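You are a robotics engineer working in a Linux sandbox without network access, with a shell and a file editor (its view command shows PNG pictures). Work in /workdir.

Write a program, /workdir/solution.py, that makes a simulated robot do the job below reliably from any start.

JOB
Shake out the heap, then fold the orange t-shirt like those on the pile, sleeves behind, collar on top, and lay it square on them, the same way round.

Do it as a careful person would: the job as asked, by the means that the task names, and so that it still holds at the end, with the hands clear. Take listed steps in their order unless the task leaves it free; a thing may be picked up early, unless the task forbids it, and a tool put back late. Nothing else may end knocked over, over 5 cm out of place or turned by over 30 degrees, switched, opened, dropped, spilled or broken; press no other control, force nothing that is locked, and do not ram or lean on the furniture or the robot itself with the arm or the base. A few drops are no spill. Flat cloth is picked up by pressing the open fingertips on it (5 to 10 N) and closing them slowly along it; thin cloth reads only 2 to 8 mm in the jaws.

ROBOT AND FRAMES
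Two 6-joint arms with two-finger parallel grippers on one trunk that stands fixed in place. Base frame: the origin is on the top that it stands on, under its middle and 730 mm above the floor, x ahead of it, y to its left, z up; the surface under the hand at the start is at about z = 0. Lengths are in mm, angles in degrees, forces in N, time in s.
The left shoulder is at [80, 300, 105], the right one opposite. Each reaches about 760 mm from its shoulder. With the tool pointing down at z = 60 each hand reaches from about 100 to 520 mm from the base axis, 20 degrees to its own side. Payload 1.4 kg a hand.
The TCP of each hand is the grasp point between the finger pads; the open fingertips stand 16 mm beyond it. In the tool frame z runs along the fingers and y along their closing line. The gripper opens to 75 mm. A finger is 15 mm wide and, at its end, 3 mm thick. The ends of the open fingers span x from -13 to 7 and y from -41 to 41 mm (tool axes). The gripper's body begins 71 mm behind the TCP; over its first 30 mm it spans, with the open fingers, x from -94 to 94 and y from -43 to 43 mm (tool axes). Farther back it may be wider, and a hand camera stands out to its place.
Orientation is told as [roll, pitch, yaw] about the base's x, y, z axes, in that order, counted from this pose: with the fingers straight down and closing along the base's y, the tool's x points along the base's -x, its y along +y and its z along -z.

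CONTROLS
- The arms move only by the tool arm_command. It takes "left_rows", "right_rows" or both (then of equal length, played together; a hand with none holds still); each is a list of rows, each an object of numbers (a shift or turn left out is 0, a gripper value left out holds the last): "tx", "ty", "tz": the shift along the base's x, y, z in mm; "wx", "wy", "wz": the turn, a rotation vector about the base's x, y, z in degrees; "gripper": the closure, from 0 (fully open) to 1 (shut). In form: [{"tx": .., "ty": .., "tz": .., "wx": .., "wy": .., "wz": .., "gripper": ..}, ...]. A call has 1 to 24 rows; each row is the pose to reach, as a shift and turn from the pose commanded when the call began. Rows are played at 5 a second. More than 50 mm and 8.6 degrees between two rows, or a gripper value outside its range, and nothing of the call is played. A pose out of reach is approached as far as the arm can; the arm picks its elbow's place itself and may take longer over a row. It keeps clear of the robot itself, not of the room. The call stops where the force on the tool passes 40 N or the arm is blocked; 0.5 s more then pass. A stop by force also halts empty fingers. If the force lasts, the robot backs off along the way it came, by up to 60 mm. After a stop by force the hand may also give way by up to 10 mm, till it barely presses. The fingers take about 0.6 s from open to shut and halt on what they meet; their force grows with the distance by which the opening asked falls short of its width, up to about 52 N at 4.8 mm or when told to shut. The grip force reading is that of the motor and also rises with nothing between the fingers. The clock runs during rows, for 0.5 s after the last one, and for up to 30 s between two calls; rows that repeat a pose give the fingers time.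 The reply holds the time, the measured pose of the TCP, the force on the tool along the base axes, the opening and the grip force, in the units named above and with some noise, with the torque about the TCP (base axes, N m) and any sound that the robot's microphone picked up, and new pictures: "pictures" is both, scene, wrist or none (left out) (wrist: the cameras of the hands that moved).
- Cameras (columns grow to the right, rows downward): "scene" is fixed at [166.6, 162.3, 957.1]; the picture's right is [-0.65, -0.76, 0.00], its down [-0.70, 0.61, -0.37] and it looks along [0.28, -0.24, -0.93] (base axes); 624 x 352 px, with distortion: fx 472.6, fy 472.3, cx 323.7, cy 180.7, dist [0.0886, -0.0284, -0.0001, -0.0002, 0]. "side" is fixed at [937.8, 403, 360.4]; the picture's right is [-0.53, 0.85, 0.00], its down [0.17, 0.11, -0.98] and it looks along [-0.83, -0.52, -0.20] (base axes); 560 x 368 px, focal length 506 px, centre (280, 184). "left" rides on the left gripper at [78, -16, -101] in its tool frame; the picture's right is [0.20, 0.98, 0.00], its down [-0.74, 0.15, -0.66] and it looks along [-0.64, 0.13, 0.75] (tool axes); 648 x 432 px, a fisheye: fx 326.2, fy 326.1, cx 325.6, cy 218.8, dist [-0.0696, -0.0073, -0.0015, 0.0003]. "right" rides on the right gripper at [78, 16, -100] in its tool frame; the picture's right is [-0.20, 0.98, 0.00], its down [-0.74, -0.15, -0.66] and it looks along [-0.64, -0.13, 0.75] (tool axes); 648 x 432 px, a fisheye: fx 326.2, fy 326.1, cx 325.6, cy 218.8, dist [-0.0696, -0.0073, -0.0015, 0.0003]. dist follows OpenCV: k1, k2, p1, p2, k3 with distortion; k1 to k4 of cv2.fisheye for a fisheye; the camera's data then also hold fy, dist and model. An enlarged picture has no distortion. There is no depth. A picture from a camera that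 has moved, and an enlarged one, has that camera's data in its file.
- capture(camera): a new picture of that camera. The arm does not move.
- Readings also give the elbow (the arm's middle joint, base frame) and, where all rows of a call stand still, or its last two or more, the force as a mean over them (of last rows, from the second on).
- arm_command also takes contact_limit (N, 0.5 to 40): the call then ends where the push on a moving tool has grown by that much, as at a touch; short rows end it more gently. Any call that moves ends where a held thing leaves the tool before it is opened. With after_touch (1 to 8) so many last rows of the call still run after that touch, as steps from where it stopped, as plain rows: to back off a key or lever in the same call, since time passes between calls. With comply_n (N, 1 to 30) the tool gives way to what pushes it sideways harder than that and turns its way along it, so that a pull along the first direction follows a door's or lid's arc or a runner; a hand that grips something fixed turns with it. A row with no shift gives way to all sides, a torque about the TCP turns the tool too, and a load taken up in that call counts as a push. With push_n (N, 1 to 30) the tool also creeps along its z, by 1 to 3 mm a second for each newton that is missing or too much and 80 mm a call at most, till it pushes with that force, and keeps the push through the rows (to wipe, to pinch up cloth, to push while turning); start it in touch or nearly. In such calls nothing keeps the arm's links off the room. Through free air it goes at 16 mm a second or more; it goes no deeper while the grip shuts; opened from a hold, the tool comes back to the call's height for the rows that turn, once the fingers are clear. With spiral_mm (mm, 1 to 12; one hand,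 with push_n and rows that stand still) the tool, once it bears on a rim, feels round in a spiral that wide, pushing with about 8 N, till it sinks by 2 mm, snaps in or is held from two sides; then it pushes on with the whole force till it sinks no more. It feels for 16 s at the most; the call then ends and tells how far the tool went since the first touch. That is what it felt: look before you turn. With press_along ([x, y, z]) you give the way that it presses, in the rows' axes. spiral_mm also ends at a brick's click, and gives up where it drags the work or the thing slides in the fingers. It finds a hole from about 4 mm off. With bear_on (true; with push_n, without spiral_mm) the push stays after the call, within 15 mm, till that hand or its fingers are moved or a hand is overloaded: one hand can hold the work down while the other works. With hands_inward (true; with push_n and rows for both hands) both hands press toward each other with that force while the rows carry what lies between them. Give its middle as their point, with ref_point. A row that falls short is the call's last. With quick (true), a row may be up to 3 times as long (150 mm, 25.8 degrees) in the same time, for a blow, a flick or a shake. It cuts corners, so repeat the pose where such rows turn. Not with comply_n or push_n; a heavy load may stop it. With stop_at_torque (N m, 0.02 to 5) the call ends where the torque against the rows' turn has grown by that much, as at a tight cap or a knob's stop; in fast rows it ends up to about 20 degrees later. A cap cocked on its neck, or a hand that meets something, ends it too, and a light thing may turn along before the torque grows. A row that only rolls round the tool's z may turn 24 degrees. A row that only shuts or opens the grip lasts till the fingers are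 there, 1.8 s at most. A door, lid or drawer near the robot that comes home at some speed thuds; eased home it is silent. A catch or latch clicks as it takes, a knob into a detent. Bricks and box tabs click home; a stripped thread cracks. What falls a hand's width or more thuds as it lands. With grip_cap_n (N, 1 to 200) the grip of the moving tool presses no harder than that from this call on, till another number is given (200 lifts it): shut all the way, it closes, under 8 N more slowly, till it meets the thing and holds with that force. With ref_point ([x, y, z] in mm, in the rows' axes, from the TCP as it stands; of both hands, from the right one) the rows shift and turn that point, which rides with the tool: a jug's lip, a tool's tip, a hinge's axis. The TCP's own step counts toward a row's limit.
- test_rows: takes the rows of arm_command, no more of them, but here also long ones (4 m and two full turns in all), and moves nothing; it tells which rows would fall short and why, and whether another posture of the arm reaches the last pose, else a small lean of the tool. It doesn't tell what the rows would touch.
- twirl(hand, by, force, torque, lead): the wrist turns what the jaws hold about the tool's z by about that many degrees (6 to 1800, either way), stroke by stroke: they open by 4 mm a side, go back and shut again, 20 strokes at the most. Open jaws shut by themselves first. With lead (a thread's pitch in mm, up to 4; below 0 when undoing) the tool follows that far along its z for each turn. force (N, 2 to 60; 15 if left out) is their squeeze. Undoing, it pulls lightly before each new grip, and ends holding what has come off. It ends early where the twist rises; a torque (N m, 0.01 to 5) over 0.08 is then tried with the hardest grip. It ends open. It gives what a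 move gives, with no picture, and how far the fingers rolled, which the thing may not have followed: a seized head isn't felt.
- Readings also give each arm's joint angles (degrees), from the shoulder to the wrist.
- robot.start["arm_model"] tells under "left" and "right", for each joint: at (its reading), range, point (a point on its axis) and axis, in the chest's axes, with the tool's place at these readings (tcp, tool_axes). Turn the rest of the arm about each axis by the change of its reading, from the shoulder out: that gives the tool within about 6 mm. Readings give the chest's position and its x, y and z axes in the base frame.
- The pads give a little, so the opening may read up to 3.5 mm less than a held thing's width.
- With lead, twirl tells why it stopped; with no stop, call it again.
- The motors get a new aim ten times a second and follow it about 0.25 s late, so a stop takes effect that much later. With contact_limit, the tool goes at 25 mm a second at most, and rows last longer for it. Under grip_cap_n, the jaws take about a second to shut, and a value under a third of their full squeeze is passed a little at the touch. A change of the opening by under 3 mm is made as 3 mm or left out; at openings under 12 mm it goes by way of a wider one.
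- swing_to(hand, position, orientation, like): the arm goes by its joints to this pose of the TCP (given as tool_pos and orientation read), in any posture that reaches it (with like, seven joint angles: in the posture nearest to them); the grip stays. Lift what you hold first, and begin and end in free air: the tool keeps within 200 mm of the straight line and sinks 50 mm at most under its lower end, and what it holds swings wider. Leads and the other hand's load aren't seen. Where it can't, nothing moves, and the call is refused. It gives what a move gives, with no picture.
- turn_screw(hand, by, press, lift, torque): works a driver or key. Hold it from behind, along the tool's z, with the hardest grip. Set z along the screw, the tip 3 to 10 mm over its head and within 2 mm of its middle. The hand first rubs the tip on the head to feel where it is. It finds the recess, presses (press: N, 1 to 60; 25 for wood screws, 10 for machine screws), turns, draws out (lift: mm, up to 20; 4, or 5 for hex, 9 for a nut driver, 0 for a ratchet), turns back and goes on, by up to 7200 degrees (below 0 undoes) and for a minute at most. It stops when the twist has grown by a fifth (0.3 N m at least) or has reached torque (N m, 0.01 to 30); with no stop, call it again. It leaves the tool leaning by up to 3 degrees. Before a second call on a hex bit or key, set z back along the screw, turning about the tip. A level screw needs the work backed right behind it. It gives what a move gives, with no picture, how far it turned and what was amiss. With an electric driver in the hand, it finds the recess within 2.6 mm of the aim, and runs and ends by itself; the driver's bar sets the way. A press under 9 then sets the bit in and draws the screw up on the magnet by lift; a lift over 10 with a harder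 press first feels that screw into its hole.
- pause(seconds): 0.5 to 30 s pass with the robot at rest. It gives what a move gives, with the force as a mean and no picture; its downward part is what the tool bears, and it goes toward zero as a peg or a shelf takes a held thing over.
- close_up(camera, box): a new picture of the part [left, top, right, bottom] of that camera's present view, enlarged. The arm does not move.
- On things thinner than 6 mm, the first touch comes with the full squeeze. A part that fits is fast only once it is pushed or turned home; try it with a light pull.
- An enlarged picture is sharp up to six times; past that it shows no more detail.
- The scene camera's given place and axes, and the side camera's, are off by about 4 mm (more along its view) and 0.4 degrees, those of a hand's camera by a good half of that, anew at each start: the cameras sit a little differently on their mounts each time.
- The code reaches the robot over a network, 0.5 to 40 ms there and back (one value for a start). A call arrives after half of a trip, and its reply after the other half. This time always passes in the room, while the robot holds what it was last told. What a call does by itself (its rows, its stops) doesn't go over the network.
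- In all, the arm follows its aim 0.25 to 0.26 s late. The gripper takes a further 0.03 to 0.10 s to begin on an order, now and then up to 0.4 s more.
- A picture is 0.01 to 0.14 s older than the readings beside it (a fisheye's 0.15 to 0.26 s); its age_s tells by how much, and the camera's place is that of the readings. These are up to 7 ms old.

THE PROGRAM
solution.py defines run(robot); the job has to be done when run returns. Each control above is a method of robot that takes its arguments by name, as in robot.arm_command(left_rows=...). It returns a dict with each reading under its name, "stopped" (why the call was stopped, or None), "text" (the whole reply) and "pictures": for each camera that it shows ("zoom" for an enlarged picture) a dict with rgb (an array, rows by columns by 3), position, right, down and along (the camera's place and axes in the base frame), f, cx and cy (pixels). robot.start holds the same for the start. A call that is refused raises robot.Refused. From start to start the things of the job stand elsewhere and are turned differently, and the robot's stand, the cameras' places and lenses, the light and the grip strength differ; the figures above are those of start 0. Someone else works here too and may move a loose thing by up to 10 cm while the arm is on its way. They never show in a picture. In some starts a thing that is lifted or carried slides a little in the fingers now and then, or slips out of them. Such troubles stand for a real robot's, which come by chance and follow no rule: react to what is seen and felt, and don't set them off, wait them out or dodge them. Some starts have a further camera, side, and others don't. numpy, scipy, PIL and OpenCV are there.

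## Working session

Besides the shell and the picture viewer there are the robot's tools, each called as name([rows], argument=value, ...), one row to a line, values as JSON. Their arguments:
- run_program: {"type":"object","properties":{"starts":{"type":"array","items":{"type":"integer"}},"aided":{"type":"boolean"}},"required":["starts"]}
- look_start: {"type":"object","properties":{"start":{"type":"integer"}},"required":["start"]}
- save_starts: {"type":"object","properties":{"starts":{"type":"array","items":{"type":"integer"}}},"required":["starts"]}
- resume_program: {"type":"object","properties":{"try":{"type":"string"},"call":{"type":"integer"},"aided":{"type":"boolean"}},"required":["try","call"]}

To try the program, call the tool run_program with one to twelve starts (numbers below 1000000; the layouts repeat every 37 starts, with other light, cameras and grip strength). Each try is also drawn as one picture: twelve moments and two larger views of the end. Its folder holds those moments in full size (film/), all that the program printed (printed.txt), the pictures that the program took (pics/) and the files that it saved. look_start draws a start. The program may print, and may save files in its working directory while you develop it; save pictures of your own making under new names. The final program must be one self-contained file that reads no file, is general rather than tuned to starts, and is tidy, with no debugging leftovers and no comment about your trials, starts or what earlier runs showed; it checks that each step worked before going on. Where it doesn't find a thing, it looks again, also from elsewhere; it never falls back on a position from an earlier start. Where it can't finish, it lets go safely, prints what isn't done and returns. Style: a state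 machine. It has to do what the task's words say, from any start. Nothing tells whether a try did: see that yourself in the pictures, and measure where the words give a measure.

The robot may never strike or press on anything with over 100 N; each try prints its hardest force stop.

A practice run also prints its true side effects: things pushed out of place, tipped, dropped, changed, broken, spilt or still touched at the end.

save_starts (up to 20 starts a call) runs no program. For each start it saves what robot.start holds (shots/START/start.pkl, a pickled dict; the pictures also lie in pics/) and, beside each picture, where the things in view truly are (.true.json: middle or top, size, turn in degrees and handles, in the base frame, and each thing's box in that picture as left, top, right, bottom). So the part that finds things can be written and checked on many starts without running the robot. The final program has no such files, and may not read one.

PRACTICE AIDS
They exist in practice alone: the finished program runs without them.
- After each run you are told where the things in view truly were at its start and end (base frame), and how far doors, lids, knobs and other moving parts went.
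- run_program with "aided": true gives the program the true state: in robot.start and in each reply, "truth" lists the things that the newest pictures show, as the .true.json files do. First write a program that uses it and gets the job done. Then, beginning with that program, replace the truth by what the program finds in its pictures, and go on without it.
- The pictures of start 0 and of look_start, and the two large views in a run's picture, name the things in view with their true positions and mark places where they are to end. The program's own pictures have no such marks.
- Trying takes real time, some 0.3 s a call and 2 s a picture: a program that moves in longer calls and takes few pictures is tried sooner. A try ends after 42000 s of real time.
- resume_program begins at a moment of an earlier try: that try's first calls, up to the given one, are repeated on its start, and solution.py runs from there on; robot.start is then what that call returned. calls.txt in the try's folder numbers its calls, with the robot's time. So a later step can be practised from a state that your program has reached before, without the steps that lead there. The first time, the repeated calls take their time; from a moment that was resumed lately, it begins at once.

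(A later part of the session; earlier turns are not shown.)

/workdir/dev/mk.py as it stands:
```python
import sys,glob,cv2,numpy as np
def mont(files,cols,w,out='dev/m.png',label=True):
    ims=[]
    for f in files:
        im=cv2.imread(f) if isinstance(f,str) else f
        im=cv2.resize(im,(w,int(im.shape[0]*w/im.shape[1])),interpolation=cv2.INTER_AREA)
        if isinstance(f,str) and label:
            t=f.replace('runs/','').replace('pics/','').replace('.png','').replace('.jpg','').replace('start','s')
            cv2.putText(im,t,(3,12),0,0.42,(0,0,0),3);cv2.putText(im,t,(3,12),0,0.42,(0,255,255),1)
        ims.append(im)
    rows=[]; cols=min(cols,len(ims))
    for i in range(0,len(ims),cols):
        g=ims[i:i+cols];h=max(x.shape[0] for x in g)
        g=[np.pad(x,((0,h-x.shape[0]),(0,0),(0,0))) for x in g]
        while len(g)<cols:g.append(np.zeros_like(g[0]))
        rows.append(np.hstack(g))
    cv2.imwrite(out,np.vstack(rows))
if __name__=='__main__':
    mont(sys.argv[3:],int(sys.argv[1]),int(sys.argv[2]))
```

```bash
cd /workdir; cat dev/src/g_shirt.py dev/src/h_fold.py
```

```text
# ---------------------------------------------------------------- the shirt as seen

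def mirrored(half):
    """A line that runs from the right side to the left, given by its left half."""
    half = np.array(half, float)
    return np.vstack([half[:0:-1] * [1.0, -1.0], half])


class Pattern:
    """A stretch of outline, with the cloth on its left, as points on and beside it and their depths in the cloth."""

    def __init__(self, corners, margin=3.0):
        lengths = np.r_[0.0, np.cumsum(norm(np.diff(corners, axis=0)))]
        line = between(corners, np.interp(np.linspace(0, lengths[-1], 60), lengths, np.arange(len(corners))))
        inward = left_of(unit(np.gradient(line, axis=0)))
        self.points = np.vstack([line - margin * inward, line + 3.0 * inward])
        self.depths = np.repeat([-margin, 3.0], len(line))
        self.turn_step = np.degrees(1.0 / norm(line).mean())


# The flat shirt, counted from the middle of its hem toward the collar.
LENGTH, HALF_WIDTH, HALF_STRIP, ARMPIT = 402.0, 152.0, 81.0, 225.0
HEM_END = Pattern(mirrored([[0, 0], [0, HALF_WIDTH - 3], [130, HALF_WIDTH]])[::-1], 20.0)
COLLAR_END = Pattern(mirrored([[0, 0], [2, 30], [13, 53], [-1, 78]]))


class Sight:
    """The outline of the largest thing in a mask of a mosaic."""

    def __init__(self, mosaic, mask):
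        self.mosaic, self.grid = mosaic, mosaic.grid
        self.outline = self.grid.outline(opened(closed(mask, 3), 1))
        if self.outline is None or len(self.outline) < 120:
            raise Setback("a shirt is not where it was")
        self.mask = self.grid.fill(self.outline)
        self.depth = depth_in(self.mask, self.grid.step)
        self.points = self.grid.points[self.mask]
        self.area = len(self.points) * self.grid.step ** 2
        in_view = depth_in(np.pad(self.mosaic.seen[1:-1, 1:-1], 1), self.grid.step)
        self.whole = (self.grid.sample(in_view, self.outline) < 4.0).sum() < 30

    def within(self, tip, radius=36.0):
        """A place for a pinch: the middle of the cloth near a point of the outline."""
        return self.points[norm(self.points - tip) < radius].mean(0)

    def tips(self):
        return cv2.approxPolyDP(cv2.convexHull(self.outline.astype(np.float32)), 22.0, True)[:, 0].astype(float)

    def nearest(self, point):
        return self.outline[norm(self.outline - point).argmin()]

    def tip_near(self, point, outward):
        return self.outline[(self.outline @ unit(outward) - 0.5 * norm(self.outline - point)).argmax()]

    def reach(self, frame, asides):
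        """How far ahead the cloth reaches in a frame, at each of these distances aside; NaN where there is none."""
        u, v = frame.local(self.outline).T
        return np.array([max(u[np.abs(v - aside) < 3.0], default=np.nan) for aside in asides])

    def find(self, pattern, near=None):
        """The frame in which a pattern fits the outline best, anywhere or near a given frame, and the misfit."""
        def misfits(poses):
            spots = poses[..., None, :2] + pattern.points @ turn(2, -poses[..., 2])[..., :2, :2]
            return np.sqrt(np.minimum((self.grid.sample(self.depth, spots) - pattern.depths) ** 2, 900.0).mean(-1))

        if near is None:
            origins, bearings = self.outline[::5], np.arange(0.0, 360.0, 6.0)
        else:
            origins, bearings = Grid(near.origin, 54.0, 6.0).points.reshape(-1, 2), near.bearing + np.arange(-24, 25, 6)
        poses = np.c_[np.repeat(origins, len(bearings), 0), np.tile(bearings, len(origins))]
        poses = poses[np.argsort(misfits(poses))[:24]]
        moves = np.array(list(itertools.product((0, -1, 1, -2, 2), repeat=3))) * [1.0, 1.0, pattern.turn_step]
        for step in (3.0, 2.0, 1.0, 0.5):
            poses = poses + step * moves[misfits(poses[:, None] + step * moves).argmin(1)]
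        best = poses[misfits(poses).argmin()]
        return Frame(best[:2], wrap(best[2])), misfits(best)

    def shows_print(self):
        """Whether the light print of the shirt's front shows."""
        tint, inner = self.mosaic.tint, self.depth > 8.0
        light = (tint[..., 1] > np.median(tint[inner][:, 1]) + 0.35) & ~is_orange(tint - [0.04, 0.0, 0.0])
        return (light & inner).sum() > 100


def look_at_shirt(eyes, around, z=3.0, colour=is_orange):
    """Look at the place around these points, and further where the shirt goes on beyond what was seen."""
    around, views, count = np.asarray(around, float)[:, :2], [], 3
    for _ in range(3):
        grid = Grid(around, 30.0, 50.0)
        near = depth_in(grid.fill(cv2.convexHull(around.astype(np.float32))[:, 0]), grid.step) > -30
        views += eyes.look(grid.points[near], count, z)
        mosaic = Mosaic(eyes, views, Grid(around, 150.0, 2.0), z)
        sight = Sight(mosaic, mosaic.mask(colour))
        if sight.whole:
            break
        around, count = sight.outline + 40.0 * unit(sight.outline - sight.points.mean(0)), 2
    return sight


@dataclass
class Body:
    """The outstretched shirt: its frame leads from the middle of the hem to the middle of the collar."""
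    sight: Sight
    frame: Frame
    length: float
    collar_misfit: float

    def outermost(self, side, low, high):
        """The point of the outline farthest out on a side (1 left, -1 right) within a stretch, in the body's frame."""
        local = self.frame.local(self.sight.outline)
        return local[np.where((local[:, 0] > low) & (local[:, 0] < high), side * local[:, 1], -np.inf).argmax()]

    def edges(self, side):
        """How far the cloth reaches to a side, at places from the hem up to the shoulder."""
        return np.array([side * self.outermost(side, u - 4, u + 4)[1] for u in np.linspace(30, self.length - 45, 14)])

    def is_stretched(self):
        return self.collar_misfit < 6.0 and -38.0 < self.length - LENGTH < 28.0

    def is_strip(self):
        left, right = self.edges(1), self.edges(-1)
        even = np.abs(left + right - 2.0 * HALF_STRIP - 6.0).max() < 28.0 and np.abs(left - right)[-6:].mean() < 28.0
        return even and self.is_stretched()


def trace_body(sight, guess):
    """The body near a guessed frame, whether its sides are folded in or not."""
    collar, misfit = sight.find(COLLAR_END, Frame(guess.place([LENGTH, 0.0]), guess.bearing))
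    frame = guess
    for _ in range(2):
        u, v = frame.local(sight.points).T
        hem = np.percentile(u[np.abs(v - np.median(v)) < 60.0], 1) - 4.0
        band = v[(u > hem + 20.0) & (u < hem + 50.0)]
        edges = np.array([np.percentile(band, 99) + 2.0, 2.0 - np.percentile(band, 1)])
        excess = edges - np.where(edges > (HALF_WIDTH + HALF_STRIP) / 2, HALF_WIDTH, HALF_STRIP)
        origin = frame.place([hem, (excess[0] - excess[1]) / 2])
        frame = Frame(origin, angle(collar.origin - origin))
    return Body(sight, frame, norm(collar.origin - frame.origin), misfit)


@dataclass
class Packet:
    """The folded shirt, still face down: its frame leads from the middle of the fold to the collar."""
    sight: Sight
    frame: Frame
    length: float
    width: float

    def is_sound(self):
        size = np.array([self.length, self.width])
        return np.abs(size - 2.0 * FOLDED_HALF).max() < 30.0 and self.sight.area > 0.76 * size.prod()


def trace_packet(sight, guess):
    """The packet that lies along a guessed frame."""
    stations = np.linspace(*np.percentile(guess.local(sight.points)[:, 0], [12, 80]), 12)
    middles = (sight.reach(guess.turned(90.0), -stations) - sight.reach(guess.turned(-90.0), stations)) / 2
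    frame = guess.turned(np.degrees(np.polyfit(stations, middles, 1)[0]))
    low, high = np.percentile(frame.local(sight.points), [0.2, 99.8], axis=0) + [[-1.0], [1.0]]
    return Packet(sight, Frame(frame.place([low[0], (low[1] + high[1]) / 2]), frame.bearing), *(high - low))


# ---------------------------------------------------------------- the pile

# A folded shirt, counted from its middle; the frame leads from the collar to the fold.
PILE_RIM = PILE_TOP - 11.0
FOLDED_HALF = np.array([114.0, 94.0])
FOLDED = Pattern(mirrored([[107, 0], [105, 83], [-89, 90], [-103, 60], [-112, 50], [-102, 25], [-99, 0]]))
NECK_OPENING = Grid([[-85.0, -30.0], [-40.0, 30.0]], 0.0, 5.0).points
CORNERS = np.array([[1.0, 1.0], [1.0, -1.0], [-1.0, -1.0], [-1.0, 1.0]])


def find_pile(eyes, around):
    """The frame of the pile's top shirt. Its collar shows in the outline, and by being darker than the chest."""
    sight = look_at_shirt(eyes, around, PILE_RIM, is_blue)
    middle, _, bearing = cv2.minAreaRect(sight.outline.astype(np.float32))

    def doubt(fit):
        neck, chest = (sight.grid.sample(sight.mosaic.tint, fit[0].place(k * NECK_OPENING)).mean() for k in (1, -1))
        return fit[1] + 5.0 * (neck - chest)

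    pile, misfit = min((sight.find(FOLDED, Frame(np.array(middle), bearing + a)) for a in (0, 90, 180, 270)), key=doubt)
    if misfit > 7.0:
        raise Setback("the pile is not in plain sight")
    return pile


class Stacked:
    """The shirt on the pile. Its edges are counted round from the fold."""

    def __init__(self, sight, pile):
        self.sight = sight
        frames, halves = [pile.turned(90.0 * i) for i in range(4)], np.tile(FOLDED_HALF, 2)
        self.overhang = np.array([frame.local(sight.outline)[:, 0].max() for frame in frames]) - halves
        self.edges = np.array([sight.reach(frame, np.linspace(-0.7, 0.7, 11) * across) - half
                               for frame, half, across in zip(frames, halves, halves[::-1])])
        collar, self.collar_misfit = sight.find(COLLAR_END, Frame(pile.place([-100.0, 0.0]), pile.bearing + 180.0))
        self.collar_aside = pile.local(collar.origin)[1] - (self.overhang[1] - self.overhang[3]) / 2

    def is_neat(self):
        return np.abs(self.overhang).max() < 16.0 and np.abs(self.overhang[:2] + self.overhang[2:]).max() < 19.0


def inspect_pile(eyes, pile):
    """Look down on each edge of the pile, and take the shirt's outline there from that view."""
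    corners, outward = pile.place(CORNERS * FOLDED_HALF), heading(pile.bearing + np.arange(0.0, 360.0, 90.0))
    z = PILE_TOP + 8.0
    views = [eyes.look_down(np.linspace(corners[1 - i], corners[-i], 5), outward[i], z) for i in range(4)]
    mosaic = Mosaic(eyes, views, Grid(corners, 150.0, 2.0), z)
    beyond = (mosaic.grid.points - pile.origin) @ outward.T - np.tile(FOLDED_HALF, 2)
    nearest = (np.moveaxis(beyond, -1, 0) - 1000.0 * (mosaic.details == 0)).argmax(0)
    return Stacked(Sight(mosaic, np.choose(nearest, is_orange(mosaic.tints)) & mosaic.seen), pile)


# ---------------------------------------------------------------- folding

def arc(start, end, height):
    phase = np.linspace(0.0, np.pi, 9)
    share = 0.35 * (1.0 - np.cos(phase)) + 0.3 * phase / np.pi
    return between([start, end], share) + np.outer(height * np.sin(phase), UP)


def next_tuck(body):
    """The point to fold in next, in the body's frame: on each side the hem, then the sleeve."""
    for side, stretch in itertools.product((1, -1), ((42.0, 50.0), (ARMPIT, np.inf))):
        tip = body.outermost(side, *stretch)
        if side * tip[1] > HALF_STRIP + 30.0:
            return tip
    return None


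def plan_tuck(hands, body, tip):
    """A plan to turn a point of the edge over the fold line. A sleeve goes a little further, to draw the armpit in."""
    side = np.sign(tip[1])
    inward, strokes = -side * heading(body.frame.bearing + 90.0), []
    for inset in np.arange(10.0, 45.0, 8.0) + 4.0 * min(hands.misses, 2):
        start, radius = body.frame.place(tip) + inset * inward, abs(tip[1]) - inset - HALF_STRIP
        end = body.frame.place([tip[0] + 14.0 * (tip[0] > ARMPIT), side * (HALF_STRIP - radius + 2.0)])
        if hands.table.grid.sample(hands.table.room, start - 20.0 * inward) > -4.0:
            stroke = Stroke(arc(at_height(start, 2.0), at_height(end, 12.0), max(0.8 * radius, 15.0)), angle(inward),
                            opening=40.0, wipe=at_height(25.0 * inward, 0.0))
            strokes += [replace(stroke, leeway=30.0, slant=np.linspace(15.0 * (not hands.misses), -25.0, 9)), stroke]
    return hands.plan_either(*strokes[:4])


def rear_points(sight, frame, span, inset):
    """Places for both hands, square to a frame, this far inside the cloth's rear edge."""
    rear = -sight.reach(frame.turned(180.0), [-span / 2, span / 2])
    return at_height(frame.place(np.c_[np.minimum(rear.max(), rear + 8.0) + inset, [span / 2, -span / 2]]), 3.0)


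def plan_double(hands, body):
    """A plan to take the strip by its hem and lay that on the shoulders."""
    frame, span = body.frame, 2.0 * HALF_STRIP - 44.0
    points = rear_points(body.sight, frame, span, 3.0 + 5.0 * min(hands.misses, 2))
    end = frame.place([2.0 * body.length - 456.0 - frame.local(points)[:, 0].mean(), 0.0])
    way = arc(points.mean(0), at_height(end, 26.0), 135.0)
    return hands.plan(abreast(points, way, np.full(9, frame.bearing), span, slant=np.linspace(9.0, -35.0, 9),
                              wipe=at_height(30.0 * heading(frame.bearing), 0.0)))


# ---------------------------------------------------------------- stacking

# How a held edge is raised off the table and laid down again: ahead and up, as shares of the length that hangs.
RAISING = np.array([[0, 0], [0.06, 0.25], [0.25, 0.58], [0.55, 0.85], [0.8, 1.1], [0.8, 1.4]])
LAYING = np.array([[-0.57, 1.15], [-0.55, 0.97], [-0.45, 0.83], [-0.28, 0.68], [-0.07, 0.52], [0.15, 0.36],
                   [0.32, 0.21], [0.39, 0.11]])


def carrying_ends(point, facing, length, target):
    """The ways that raise cloth which lies ahead of a point, and that lay it, turned over, about a target."""
    raised = at_height(point + np.outer(length * RAISING[:, 0], heading(facing)), 3.0 + length * RAISING[:, 1])
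    return raised, at_height(target.place(length * LAYING * [1.0, 0.0]), PILE_TOP + length * LAYING[:, 1])


def plan_stack(hands, packet, target):
    """A plan to take the packet by both ends of its fold and lay it face up on the target."""
    span = packet.width - 54.0
    points = rear_points(packet.sight, packet.frame, span, 8.0)
    raised, laid = carrying_ends(points.mean(0)[:2], packet.frame.bearing, packet.length, target)
    way = np.vstack([raised, np.linspace(raised[-1], laid[0], 4)[1:-1], laid])
    facings = np.interp(np.arange(len(way)), [5, 8], [packet.frame.bearing, target.bearing])
    return hands.plan(abreast(points, way, facings, span, slant=np.linspace(15.0, 0.0, len(way)), opening=52.0,
                              wipe=at_height(22.0 * heading(target.bearing), 3.0)))


def corner_strokes(hand, packet, target):
    """Strokes in which one hand takes the packet by an end of its fold and swings it round its own foot."""
    foot, diagonal = NOMINAL[hand].foot[:2], np.hypot(packet.length, packet.width) - 20.0
    for side in (1, -1):
        skew = side * np.degrees(np.arctan2(packet.width, packet.length))
        facing, goal = packet.frame.bearing - skew, Frame(target.origin, target.bearing + skew)
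        point = packet.sight.outline[(packet.sight.outline @ heading(facing)).argmin()] + 16.0 * heading(facing)
        raised, laid = carrying_ends(point, facing, diagonal, goal)
        ends = np.array([raised[-1], laid[0]])
        radii, bearings, heights = np.linspace(*np.c_[norm(ends[:, :2] - foot), angle(ends[:, :2] - foot), ends[:, 2]], 8)[1:-1].T
        way = np.vstack([raised, at_height(foot + radii[:, None] * heading(bearings), heights), laid])
        facings = np.interp(np.arange(len(way)), [5, 12], [facing, facing + wrap(goal.bearing - facing)])
        yield Stroke(way, facings, 45.0, opening=52.0, wipe=at_height(22.0 * heading(goal.bearing), 3.0))
```

```bash
cd /workdir; cat dev/src/j_job.py; cat dev/trace.py dev/x1.py dev/build.py
```

```text
# ---------------------------------------------------------------- the job

HEM_SPAN = 275.0


class State(Enum):
    SURVEY = "the things have not been found"
    SHAKE_OUT = "the shirt is not shaken out flat"
    FOLD_SIDES = "the shirt's sides are not folded in"
    FOLD_HEM = "the shirt is not folded in half"
    STACK = "the shirt is not on the pile"
    CHECK = "the shirt does not lie neatly on the pile"
    DONE = "nothing is left to do"


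# How often each state may be gone through.
PATIENCE = {State.SURVEY: 5, State.SHAKE_OUT: 50, State.FOLD_SIDES: 50, State.FOLD_HEM: 14, State.STACK: 12,
            State.CHECK: 16}


class Hold(Enum):
    """What the shirt was held by when it was last laid down."""
    NONE, TIPS, HEM, HEM_TO_SWAP = range(4)


class Job:
    """The state machine. Each state looks at what the last one left, acts at most once and names the next state."""

    def __init__(self, robot):
        self.rig, self.table = Rig(robot), Table()
        self.eyes, self.hands = Eyes(self.rig), Hands(self.rig, self.table)
        self.visits = dict.fromkeys(State, 0)
        self.around = None          # points round the place where the shirt should be
        self.sight = None           # the last look, if nothing has been touched since
        self.pile = self.body = None
        self.hold, self.lane, self.held_ends = Hold.NONE, None, None
        self.hem_holds = self.tucks = self.restacks = 0
        self.correction = np.zeros(2)

    # The states

    def survey(self):
        views = []
        for hand in HANDS:
            views += self.eyes.survey(hand, jitter=2.0 * (self.visits[State.SURVEY] - 1))
            if calibrate(self.rig, hand, views) < 8:
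                raise Setback("a camera does not find the robot's feet")
        self.eyes.learn_colours(views)
        mosaic = self.table.chart(self.eyes, views)
        shirt, pile = (self.table.grid.outline((mosaic.share(colour) > 0.6) & (self.table.inland > 0))
                       for colour in (is_orange, is_blue))
        if shirt is None or pile is None:
            raise Setback("the shirt or the pile is not in sight")
        self.around, self.pile = shirt, find_pile(self.eyes, pile)
        return State.SHAKE_OUT

    def shake_out(self):
        sight = self.look()
        if self.hold is Hold.HEM_TO_SWAP and self.spread_by_hem(self.held_corners(sight)[::-1]):
            return State.SHAKE_OUT
        laid = Frame(self.lane.end, self.lane.bearing) if self.hold is Hold.HEM else None
        hem, misfit = sight.find(HEM_END, laid)
        if misfit < (10.0 if laid else 6.5):
            self.body, self.tucks = trace_body(sight, hem), 0
            if self.ready_to_fold():
                return State.FOLD_SIDES
            if self.turn_face_down(sight, hem) if self.hem_holds < 2 else self.spread_by_sleeves():
                return State.SHAKE_OUT
        if not self.spread_by_tips(sight, self.tip_pairs(sight)):
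            self.fetch(sight)
        return State.SHAKE_OUT

    def fold_sides(self):
        self.body = trace_body(self.look(5.0), self.body.frame)
        if not self.body.is_stretched() or self.tucks > 8:
            return State.SHAKE_OUT
        tip = next_tuck(self.body)
        if tip is None:
            return State.FOLD_HEM
        plan = plan_tuck(self.hands, self.body, tip)
        self.hold, self.hem_holds = Hold.NONE, 0
        if not plan:
            return State.SHAKE_OUT
        self.tucks += 1
        self.make(plan, GENTLE)
        return State.FOLD_SIDES

    def fold_hem(self):
        self.body = trace_body(self.look(5.0), self.body.frame)
        plan = self.body.is_strip() and plan_double(self.hands, self.body)
        if not plan:
            return State.SHAKE_OUT
        self.make(plan, CARRYING)
        self.around = self.body.frame.place([0.72 * self.body.length, 0.0] + CORNERS * FOLDED_HALF)
        return State.STACK

    def stack(self):
        packet = trace_packet(self.look(10.0), self.body.frame)
        if not packet.is_sound():
            return State.SHAKE_OUT
        self.pile = find_pile(self.eyes, self.pile.place(CORNERS * FOLDED_HALF))
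        plan = plan_stack(self.hands, packet, self.pile)
        if not plan:
            return State.SHAKE_OUT
        self.restacks, self.correction = 0, np.zeros(2)
        self.around = np.vstack([self.around, self.pile.place(CORNERS * FOLDED_HALF)])
        self.make(plan, CARRYING)
        return State.CHECK

    def check(self):
        stacked = inspect_pile(self.eyes, self.pile)
        self.around = stacked.sight.outline
        return State.DONE if stacked.is_neat() else State.SHAKE_OUT

    # Their parts

    def look(self, z=3.0):
        self.sight = self.sight or look_at_shirt(self.eyes, self.around, z)
        self.around = self.sight.outline
        return self.sight

    def make(self, plan, pace):
        self.sight = None
        self.hands.make(plan, pace)

    def ready_to_fold(self):
        body = self.body
        trunk = body.frame.place(Grid([[20.0, -125.0], [body.length - 50.0, 125.0]], 0.0, 10.0).points)
        cuffs = [body.outermost(side, ARMPIT, np.inf) for side in (1, -1)]
        flat = body.is_stretched() and body.sight.grid.sample(body.sight.depth, trunk).min() > -8.0
        clear = self.table.grid.sample(self.table.room, trunk).min() > 0.0
        return (flat and clear and not body.sight.shows_print() and plan_double(self.hands, body)
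                and all(abs(cuff[1]) > HALF_WIDTH + 20.0 and plan_tuck(self.hands, body, cuff) for cuff in cuffs))

    def pinch_place(self, sight, tip, radius=36.0):
        """A place for a pinch near a point of the outline, with the height of what bears it; NaN if that is unsure."""
        point = sight.within(tip, radius)
        on_pile = np.clip(self.pile.local(point), 22.0 - FOLDED_HALF, FOLDED_HALF - 22.0)
        if norm(self.pile.place(on_pile) - point) < 30.0:
            return at_height(self.pile.place(on_pile), PILE_TOP)
        return at_height(point, 0.0 if self.table.grid.sample(self.table.room, point) > 0.0 else np.nan)

    def held_corners(self, sight):
        outward = unit(self.held_ends - self.held_ends.mean(0)) - 0.6 * heading(self.lane.bearing)
        return np.array([self.pinch_place(sight, sight.tip_near(*pair), 32.0) for pair in zip(self.held_ends, outward)])

    def tip_pairs(self, sight):
        """What hung lowest with each point held before, and then the pairs of tips that lie farthest apart."""
        pairs = sorted(itertools.combinations(sight.tips(), 2), key=lambda pair: -norm(pair[0] - pair[1]))
        if self.hold is not Hold.TIPS:
            return pairs
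        lowest = sight.outline[(sight.outline @ heading(self.lane.bearing)).argmax()]
        return [(lowest, sight.tip_near(end, end - sight.points.mean(0))) for end in self.held_ends] + pairs

    def lay(self, hold, plan, lane, newer_first=HANDS):
        self.sight, self.lane = None, lane
        self.hands.pinch(plan)
        self.hold = Hold.NONE
        self.around = [lane.place(hand, 460.0, out, 0.0)[:2] for hand in HANDS for out in (0.0, 390.0)]
        if hold is Hold.HEM_TO_SWAP:
            self.hands.carry(plan, 60.0)
        else:
            spread(self.hands, plan, lane, HEM_SPAN if hold is Hold.HEM else 520.0)
        self.hold, self.held_ends = hold, np.array([self.hands.tip(hand)[:2] for hand in newer_first])

    def turn_face_down(self, sight, hem):
        """Hold the hem so that the shirt comes to lie face down, or else prepare that hold."""
        corners = np.array([self.pinch_place(sight, sight.nearest(hem.place([-5.0, side * 160.0])), 32.0)
                            for side in ((-1, 1) if sight.shows_print() else (1, -1))])
        if self.spread_by_hem(corners):
            return True
        if not sight.shows_print() and self.body.length < LENGTH - 70.0:
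            return self.spread_by_hem(corners[::-1])
        if found := plan_swap(self.hands, corners[::-1]):
            self.hem_holds = 0
            self.lay(Hold.HEM_TO_SWAP, *found)
        return bool(found)

    def spread_by_hem(self, corners):
        if found := self.hands.misses < 3 and plan_spread(self.hands, corners, HEM_SPAN, FLAT_SHAPE):
            self.lay(Hold.HEM, *found)
            self.hem_holds += 1
        return bool(found)

    def spread_by_sleeves(self):
        cuffs = self.body.frame.place([self.body.outermost(side, ARMPIT + 50.0, np.inf) for side in (1, -1)])
        return self.spread_by_tips(self.body.sight, [cuffs])

    def spread_by_tips(self, sight, pairs):
        for pair in pairs[self.hands.misses // 2:][:10]:
            points = np.array([self.pinch_place(sight, tip) for tip in pair])
            order = min((1, -1), key=lambda o: abs(facing_of(points[::o])))
            apart = norm(points[0] - points[1])
            if found := apart > 110.0 and plan_spread(self.hands, points[::order], max(380.0, apart), LOOSE_SHAPE):
                self.hem_holds = 0
                self.lay(Hold.TIPS, *found, HANDS[::order])
                return True
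        return False

    def fetch(self, sight):
        lane = next(find_lanes(self.table, 380.0, LOOSE_SHAPE))
        for tip in self.rig.random.permutation(sight.outline)[:20]:
            point = self.pinch_place(sight, tip, 50.0)
            hand = min(HANDS, key=lambda h: abs(norm(point[:2] - NOMINAL[h].foot[:2]) - 300.0))
            if plan := plan_fetch(self.hands, hand, point, lane):
                self.hold = Hold.NONE
                self.around = np.vstack([self.around, plan[hand].stroke.way[-7:, :2]])
                self.make(plan, 70.0)
                return
        raise Setback("the shirt is out of reach")

    def run(self):
        steps = {State.SURVEY: self.survey, State.SHAKE_OUT: self.shake_out, State.FOLD_SIDES: self.fold_sides,
                 State.FOLD_HEM: self.fold_hem, State.STACK: self.stack, State.CHECK: self.check}
        state = State.SURVEY
        while state is not State.DONE and self.visits[state] < PATIENCE[state]:
            self.visits[state] += 1
            try:
                state = steps[state]()
                self.hands.misses = 0
            except Setback as setback:
                print(f"Looking again, because {setback}.")
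                self.sight = None
                with suppress(Setback):
                    self.hands.set_down()
                self.hands.misses += 1
        with suppress(Setback):
            self.rig.travel(dict.fromkeys(HANDS, PARK))
            self.rig.flush()
        if state is not State.DONE:
            print(f"Not done: {state.value}.")


def run(robot):
    Job(robot).run()
# ======== tracing of the real job
class Halt(Exception): pass
CAP = 4200; SPY = [None]; TAG = ['']; PEND = []
def flush_look(marks=(), lines=(), tag=''):
    if PEND:
        eyes, s, call, extra = PEND.pop(); n, SPY[0].n = SPY[0].n, call
        save_sight(SPY[0], eyes, s, '%d #%d %s %s' % (NLOOK[0], call, TAG[0], tag), marks, list(lines) + extra); SPY[0].n = n
def wrapped(owner, name):
    def deco(f):
        old = owner[name] if isinstance(owner, dict) else getattr(owner, name)
        def new(*a, **k): return f(old, *a, **k)
        owner.__setitem__(name, new) if isinstance(owner, dict) else setattr(owner, name, new)
    return deco
@wrapped(globals(), 'look_at_shirt')
def _(old, eyes, around, z=3.0, colour=is_orange):
    flush_look(); s = old(eyes, around, z, colour)
    if colour is is_orange: PEND.append((eyes, s, SPY[0].n, []))
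    return s
@wrapped(globals(), 'find_pile')
def _(old, *a):
    f = old(*a); p = SPY[0].truth.get('folded blue t-shirt')
    log('PILE', R0(f.origin), round(f.bearing, 1), p and ('truth at', R0(f.local(p['centre'])), round(wrap(p['yaw'] - 90 - f.bearing), 1))); return f
@wrapped(globals(), 'trace_body')
def _(old, *a):
    b = old(*a); log('BODY', R0(b.frame.origin), round(b.frame.bearing), 'len %.0f k %.1f' % (b.length, b.collar_misfit), R0(b.edges(1)[::2]), R0(b.edges(-1)[::2]))
    if PEND: PEND[0][3].extend(b.frame.place([[0, k], [b.length, k]]) for k in (HALF_STRIP, -HALF_STRIP))
    return b
@wrapped(Hands, 'pinch')
def _(old, self, plan, *a):
    flush_look([o.stroke.way[0] for o in plan.values()]); log('PINCH', brief(plan)); return old(self, plan, *a)
@wrapped(Table, 'chart')
def _(old, self, eyes, views):
    m = old(self, eyes, views); robot = SPY[0]
    pickle.dump(dict(start=dict(robot.start), views=pack(views), truth=dict(robot.truth), errors=errors_of(eyes.rig), colour=eyes.table_colour, table={k: v for k, v in self.__dict__.items() if isinstance(v, np.ndarray)}), open('survey.pkl', 'wb'))
    return m
@wrapped(Mosaic, '__init__')
def _(old, self, eyes, views, *a): self.views = list(views); old(self, eyes, views, *a)
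@wrapped(globals(), 'trace_packet')
def _(old, *a):
    p = old(*a); log('PACKET', R0(p.frame.origin), round(p.frame.bearing, 1), R0([p.length, p.width]), 'fill %.2f' % (p.sight.area / p.length / p.width)); return p
@wrapped(globals(), 'inspect_pile')
def _(old, eyes, pile):
    flush_look(); k = old(eyes, pile); PEND.append((eyes, k.sight, SPY[0].n, [pile.place((CORNERS * FOLDED_HALF)[[0, 1, 2, 3, 0]])])); T = SPY[0].truth.get('orange t-shirt')
    log('OVERHANG far,left,near,right', R0(k.overhang), 'med', R0(np.median(np.nan_to_num(k.edges, nan=-99), 1)), 'collar %.0f %.1f' % (k.collar_aside, k.collar_misfit), k.is_neat(), T and (R0(np.c_[pile.local(np.array(T['own_corners'])), np.array(T['own_corners'])[:, 2]]), R0(pile.local(T['neck'])), T['top_z'])); return k
def traced(name):
    @wrapped(Job, name)
    def _(old, self, *a):
        if not a:
            if time.time() - SPY[0].t0 > CAP: raise Halt('time')
        TAG[0] = name; t0 = time.process_time()
        try: r = old(self, *a)
        except Setback as e: log('SETBACK', name, e); raise
        if not a and r.name.lower() != name: log('STATE', name, '->', r.name, 'call', SPY[0].n, 't %.0f real %.0f cpu %.1f' % (SPY[0].t, time.time() - SPY[0].t0, time.process_time() - t0))
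        return r
for _n in 'survey shake_out fold_sides fold_hem stack check turn_face_down spread_by_hem spread_by_tips fetch'.split(): traced(_n)
def run(robot):
    SPY[0] = robot = Spy(robot)
    try: main(robot)
    except Halt as e: log('HALT', e)
    except Exception: log(traceback.format_exc())
    flush_look()
def main(robot): Job(robot).run()
CAP = 4500
@wrapped(Job, 'check')
def _(old, self):
    old(self); raise Halt('checked')
"""build.py EXPERIMENT [RUN whose survey is embedded]"""
import sys,glob,pickle,zlib,base64,numpy as np
src=''.join(open(f).read() for f in sorted(glob.glob('/workdir/dev/src/*.py')))
if len(sys.argv)>1: src+=open('/workdir/dev/hook.py').read()+''.join(open(f'/workdir/dev/{e}.py').read() for e in sys.argv[1].split(','))
if len(sys.argv)>2:
    S=pickle.load(open(f'/workdir/runs/{sys.argv[2]}/survey.pkl','rb')); L=lambda v:np.asarray(v).tolist()
    D=dict(pictures={h:{k:L(v) for k,v in S['start']['pictures'][h].items() if k!='rgb'} for h in('left','right')},truth=S['truth'],pose={k:L(v) for k,v in S['start'].items() if k.endswith(('tool_pos','orientation'))},errors={h:L(e) for h,e in S['errors'].items()},colour={h:L(e) for h,e in S['colour'].items()},
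        table={k:np.clip(v,-200,200).astype('i2').tobytes() for k,v in S['table'].items()})
    src+='STATE = %r\n'%base64.b85encode(zlib.compress(pickle.dumps(D,4),9))
open('/workdir/solution.py','w').write(src.rstrip('\n')+'\n')
```

```bash
cd /workdir; ls runs | tail -15; ls runs/026_start2 | head -50; cat dev/rows.py dev/sum.py dev/hook.py dev/ld.py; python3 dev/sum.py 026
```

```text
023_start31
024_start31
025_start31
026_start0
026_start10
026_start12
026_start16
026_start18
026_start2
026_start22
026_start28
026_start35
026_start7
026_start8
026_start9
calls.txt
film
film.png
log.txt
look00.pkl
look01.pkl
look02.pkl
look03.pkl
look04.pkl
look05.pkl
look06.pkl
look07.pkl
look08.pkl
look09.pkl
look10.pkl
look11.pkl
pics
printed.txt
solution.py
survey.pkl
v00.jpg
v01.jpg
v02.jpg
v03.jpg
v04.jpg
v05.jpg
v06.jpg
v07.jpg
v08.jpg
v09.jpg
v10.jpg
v11.jpg
"""rows.py RUNNUMBER COLS WIDTH STARTS...: the looks of each start in rows"""
import sys,glob,numpy as np; sys.path.insert(0,'/workdir/dev'); from mk import mont
c=int(sys.argv[2]); F=[]
for s in sys.argv[4:]:
    s,*r=s.split(':'); f=sorted(glob.glob(f'runs/{sys.argv[1]}_start{s}/v*.jpg'))[slice(*[int(x) if x else None for x in r or ['']])]; F+=f+[np.zeros((600,600,3),'u1')]*(-len(f)%c)
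mont(F,c,int(sys.argv[3]))
"""sum.py RUNNUMBER: one line of steps for each start"""
import sys,glob,re
for f in sorted(glob.glob(f'/workdir/runs/{sys.argv[1]}_*/log.txt'),key=lambda f:int(re.search(r'start(\d+)',f)[1])):
    o=[]; t=''
    for l in open(f):
        if l.startswith('LOOK'):
            m=re.match(r'LOOK (\d+) \d+ #\d+ (\w*)',l); o.append(m[1]+{'spread_by_tips':'t','spread_by_hem':'H','fold_sides':'s','fold_hem':'D','stack':'P','check':'C','fetch':'F'}.get(m[2],m[2][:4]))
        elif l.startswith('SETBACK'): o.append('!'+re.sub(r'a move ended early: |stopped in |; the comm.*|a hand is ','',' '.join(l.split()[2:]))[:60]+'!')
        elif l.startswith(('PACKET','OVERHANG','HALT','NOTE')): o.append('<'+l.strip().replace('far,left,near,right','')+'>')
        elif 'Error' in l: o.append(l.strip())
        elif l.startswith('  #'): m=re.search(r't=(\d+).*real (\d+)',l); t=f't{m[1]} r{m[2]}'
    print(re.search(r'start(\d+)',f)[1]+':',*o,t)

# ======== DEV HOOKS
import builtins, pickle, time, traceback, os
LOG = open('log.txt', 'w')
np.set_printoptions(precision=1, suppress=True, linewidth=220, legacy='1.25')
def log(*a): builtins.print(*a, file=LOG, flush=True)
def R0(x): return np.round(np.asarray(x, float)).astype(int).tolist()
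class Spy:
    def __init__(s, robot):
        s.r = robot; s.start = robot.start; s.Refused = robot.Refused; s.n = 0; s.t = robot.start['time_s']; s.t0 = time.time(); s.truth = {}; s.note(robot.start)
    def note(s, r):
        for t in r.get('truth', []) or []: s.truth[t['name']] = t
    def __getattr__(s, name):
        def call(**kw):
            r = getattr(s.r, name)(**kw); s.n += 1; s.note(r)
            if name == 'arm_command':
                odd = [l for l in r['text'].split('\n') if not l.startswith(('left_', 'right_', 'chest', 'time_s')) and 'joints allow' not in l]
                log('  #%d t=%.1f (+%.1f, %d rows, real %.0f)' % (s.n, r['time_s'], r['time_s'] - s.t, len(kw.get('left_rows') or kw.get('right_rows')), time.time() - s.t0),
                    *['%s %s F%s w%.1f' % (h[0], R0(r[h + '_tool_pos']), R0(r[h + '_contact_force']), r[h + '_width']) for h in HANDS], ('STOPPED %s' % r['stopped']) if r['stopped'] else '', ('ODD %s' % odd) if odd else '')
            s.t = r.get('time_s', s.t)
            return r
        return call
def pack(views): return [(v.hand, cv2.imencode('.jpg', v.rgb[..., ::-1], [1, 97, cv2.IMWRITE_JPEG_SAMPLING_FACTOR, cv2.IMWRITE_JPEG_SAMPLING_FACTOR_444])[1], v.joints) for v in views]
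def top(im): return np.ascontiguousarray(np.swapaxes(im, 0, 1)[::-1, ::-1, ::-1]).clip(0, 255).astype('u1')
def errors_of(rig): return {h: a.errors for h, a in rig.arms.items()}
NLOOK = [0]
def save_sight(robot, eyes, sight, tag='', marks=(), lines=()):
    n = NLOOK[0]; NLOOK[0] += 1; t = robot.truth.get('orange t-shirt')
    log('LOOK', n, tag, 'call', robot.n, 'area %.0f' % sight.area, t and {k: R0(t[k]) if k != 'lies_open' else t[k] for k in ('own_corners', 'neck', 'top_z', 'lies_open') if k in t})
    pickle.dump(dict(views=pack(sight.mosaic.views), outline=sight.outline, truth=dict(robot.truth), errors=errors_of(eyes.rig), colour=eyes.table_colour, tag=tag, call=robot.n), open('look%02d.pkl' % n, 'wb'))
    im = (np.exp(sight.mosaic.tint) * [140, 168, 146] * sight.mosaic.seen[..., None]).clip(0, 255).astype('u1')
    for l in lines: cv2.polylines(im, [(sight.grid.cells(l) * 8).astype('i4')], False, (255, 255, 255), 1, 16, 3)
    for i, m in enumerate(marks): cv2.circle(im, tuple(sight.grid.cells(m).astype(int).tolist()), 4, ((0, 0, 255), (0, 255, 0), (0, 0, 0))[min(i, 2)], -1)
    c = sight.grid.cells((sight.outline.min(0) + sight.outline.max(0)) / 2); im = top(cv2.getRectSubPix(im, (300, 300), tuple(np.round(c) + .5)))
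    cv2.putText(im, tag, (3, 294), 0, 0.42, (0, 0, 0), 1, 16); cv2.imwrite('v%02d.jpg' % n, im, [1, 93])
def resumed(robot):
    import zlib, base64
    S = pickle.loads(zlib.decompress(base64.b85decode(STATE)))
    robot.start = dict(robot.start, pictures=S['pictures']); robot.truth = {**S['truth'], **robot.truth}
    rig = Rig(robot); rig.cameras = {h: Camera(dict(S['pose'], pictures=S['pictures']), h) for h in HANDS}; rig.arms = {h: Arm(h, np.array(e)) for h, e in S['errors'].items()}; eyes = Eyes(rig); eyes.table_colour = {h: np.array(c) for h, c in S['colour'].items()}
    rig.opening = {h: 0.0 if rig.width(h) < 15 else rig.width(h) for h in HANDS}
    table = Table(); table.__dict__.update({k: np.frombuffer(v, 'i2').reshape(table.grid.shape).astype(bool if k == 'bare' else float) for k, v in S['table'].items()})
    return rig, eyes, table, Hands(rig, table)
NSNAP = [0]
def snap(robot, cams=('scene', 'side')):
    for c in cams:
        try: cv2.imwrite('p%02d_%s.jpg' % (NSNAP[0], c), robot.capture(camera=c)['pictures'][c]['rgb'][..., ::-1])
        except Exception: pass
    NSNAP[0] += 1
def att(r, i):
    k = np.nanargmin(np.abs(r.choices[i] - r.postures[i]).sum(1)); return (int(wrap(TWIST[k] - 90, 180)), int(LEAN[k]), int(ROLL[k]))
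def brief(plan): return plan and [(h[0], att(r, 2), att(r, -4), round(float(r.cost), 1)) for h, r in plan.items()]
import glob,pickle,sys,time,json
sys.path.insert(0,'/workdir/dev')
exec(compile(''.join(open(f).read() for f in sorted(glob.glob('/workdir/dev/src/*.py'))),'src','exec'))
from fake import Fake
from mk import mont
np.set_printoptions(precision=1,suppress=True,linewidth=200)
def R0(x): return np.round(np.asarray(x, float)).astype(int).tolist()
def unpack(vs): return [View(h,cv2.imdecode(b,1)[...,::-1].copy(),j) for h,b,j in vs]
def rig_of(start):
    f=Fake(globals()); f.start=start; return Rig(f)
def top(im): return np.ascontiguousarray(np.swapaxes(im,0,1)[::-1,::-1,::-1]).clip(0,255).astype('u1')
def rect(t): return np.array(t['centre'][:2])+np.array([[1,1],[1,-1],[-1,-1],[-1,1]])*t['size'][:2]/2@turn(2,t['yaw'])[:2,:2].T
def truth0(s):
    T={}
    for f in glob.glob(f'/workdir/shots/{s%37}/pics/*.true.json'):
        for t in json.load(open(f))['things']: T[t['name']]=t
    return T
def show(tint): return top(np.exp(tint)*[140,168,146])
_S={}
def load(run,n,z=3.0):
    """the Sight of a saved look, and the saved data"""
    import os
    D=pickle.load(open(f'/workdir/runs/{run}/look{n:02d}.pkl','rb'))
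    if run not in _S:
        f=f'/workdir/runs/{run}/survey.pkl'
        S=pickle.load(open(f if os.path.exists(f) else glob.glob('/workdir/runs/*_start'+run.split('start')[1].split('_')[0]+'/survey.pkl')[-1],'rb')); _S[run]=rig_of(S['start'])
    rig=_S[run]; rig.arms={h:Arm(h,e) for h,e in D['errors'].items()}
    eyes=Eyes.__new__(Eyes); eyes.rig=rig; eyes.table_colour=D['colour']; D['eyes']=eyes
    m=Mosaic(eyes,unpack(D['views']),Grid(D['outline'],150.,2.),z); return Sight(m,m.mask(is_orange)),D
def hands_of(run):
    S=pickle.load(open(f'/workdir/runs/{run}/survey.pkl','rb'))
    rig=rig_of(S['start']); rig.arms={h:Arm(h,e) for h,e in S['errors'].items()}; tb=Table(); eyes=Eyes.__new__(Eyes); eyes.rig=rig; eyes.table_colour=S['colour']; tb.chart(eyes,unpack(S['views'])); return Hands(rig,tb)
def att(r, i):
    k = np.nanargmin(np.abs(r.choices[i] - r.postures[i]).sum(1)); return (int(wrap(TWIST[k] - 90, 180)), int(LEAN[k]), int(ROLL[k]))
def brief(plan): return plan and [(h[0], att(r, 2), att(r, -4), round(float(r.cost), 1)) for h, r in plan.items()]
def fake_sight(poly):
    class M: pass
    m=M(); m.grid=Grid(poly,150.,2.); m.seen=np.ones(m.grid.shape,bool); return Sight(m,m.grid.fill(poly))
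def fake_body(f,half=150.):
    H=np.array([[0,150],[245,150],[225,195],[320,235],[375,150],[415,55],[402,0]],float); H[:,1]=np.minimum(H[:,1],half) if half<150 else H[:,1]
    return Body(fake_sight(f.place(np.vstack([H,H[::-1]*[1,-1]]))),f,402.,1.)
def fake_packet(f):
    g=Frame(f.place([190,0]),f.bearing); return Packet(fake_sight(g.place([[0,95],[0,-95],[222,-90],[222,90]])),g,222.,190.)
0: 0t 1t 2t 3t 4t 5H 6s 7s 8s 9s 10D <PACKET [361, -210] 17.6 [219, 179] fill 0.88> 11P <HALT time> t484 r4818
2: 0t 1t 2t 3H 4H 5s 6s 7s 8s 9D <PACKET [358, -180] 9.7 [215, 177] fill 0.90> 10P <OVERHANG  [17, -4, -13, 9] med [14, -8, -24, -3] collar 18 2.6 False ([[-11, -55, 58], [-53, 56, 55], [6, 61, 75], [-15, -53, 69]], [-86, 12], 94.0)> <HALT checked> 11C t443 r4288
7: 0t 1t 2t 3t 4H 5H 6H 7t 8t 9t <HALT time> t504 r4773
8: 0t 1t 2t 3t 4t 5t 6H 7H 8H 9s <HALT time> t458 r4535
9: 0t 1t 2t 3s 4s 5s 6s 7D <PACKET [312, -66] 84.8 [204, 164] fill 0.95> 8P <OVERHANG  [4, -11, -18, -16] med [-6, -11, -25, -25] collar 2 4.5 False ([[-49, -29, 61], [-59, 41, 64], [-6, -49, 78], [19, 57, 58]], [-90, 3], 102.0)> <HALT checked> 9C t398 r4060
10: 0t 1t 2t 3t 4H 5H 6s 7s 8s 9s 10D <PACKET [376, -286] 13.4 [214, 172] fill 0.89> 11P <HALT time> t464 r4600
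12: 0t 1t 2t 3t 4t 5t 6H 7H 8t 9t <HALT time> t488 r4747
16: 0t !out of reach! !out of reach! 1t 2t 3t 4H 5H 6t 7H 8H <HALT time> t450 r4611
18: 0t 1t 2t 3H 4H 5t 6t 7H !empty! !empty! !empty! 8H <HALT time> t451 r4796
22: 0t 1t 2t 3H 4H 5t 6H 7H 8t 9H <HALT time> t421 r4730
28: 0t 1H 2H 3s 4s 5s 6s 7t 8t 9t 10t <HALT time> t461 r4521
35: 0t 1t 2t 3H 4t 5t 6H 7H 8t <HALT time> t438 r4774
```

```bash
cd /workdir; python3 dev/rows.py 026 6 320 2:0:12 9:0:10 0:6:12 10:6:12
```

```text
(no output)
```

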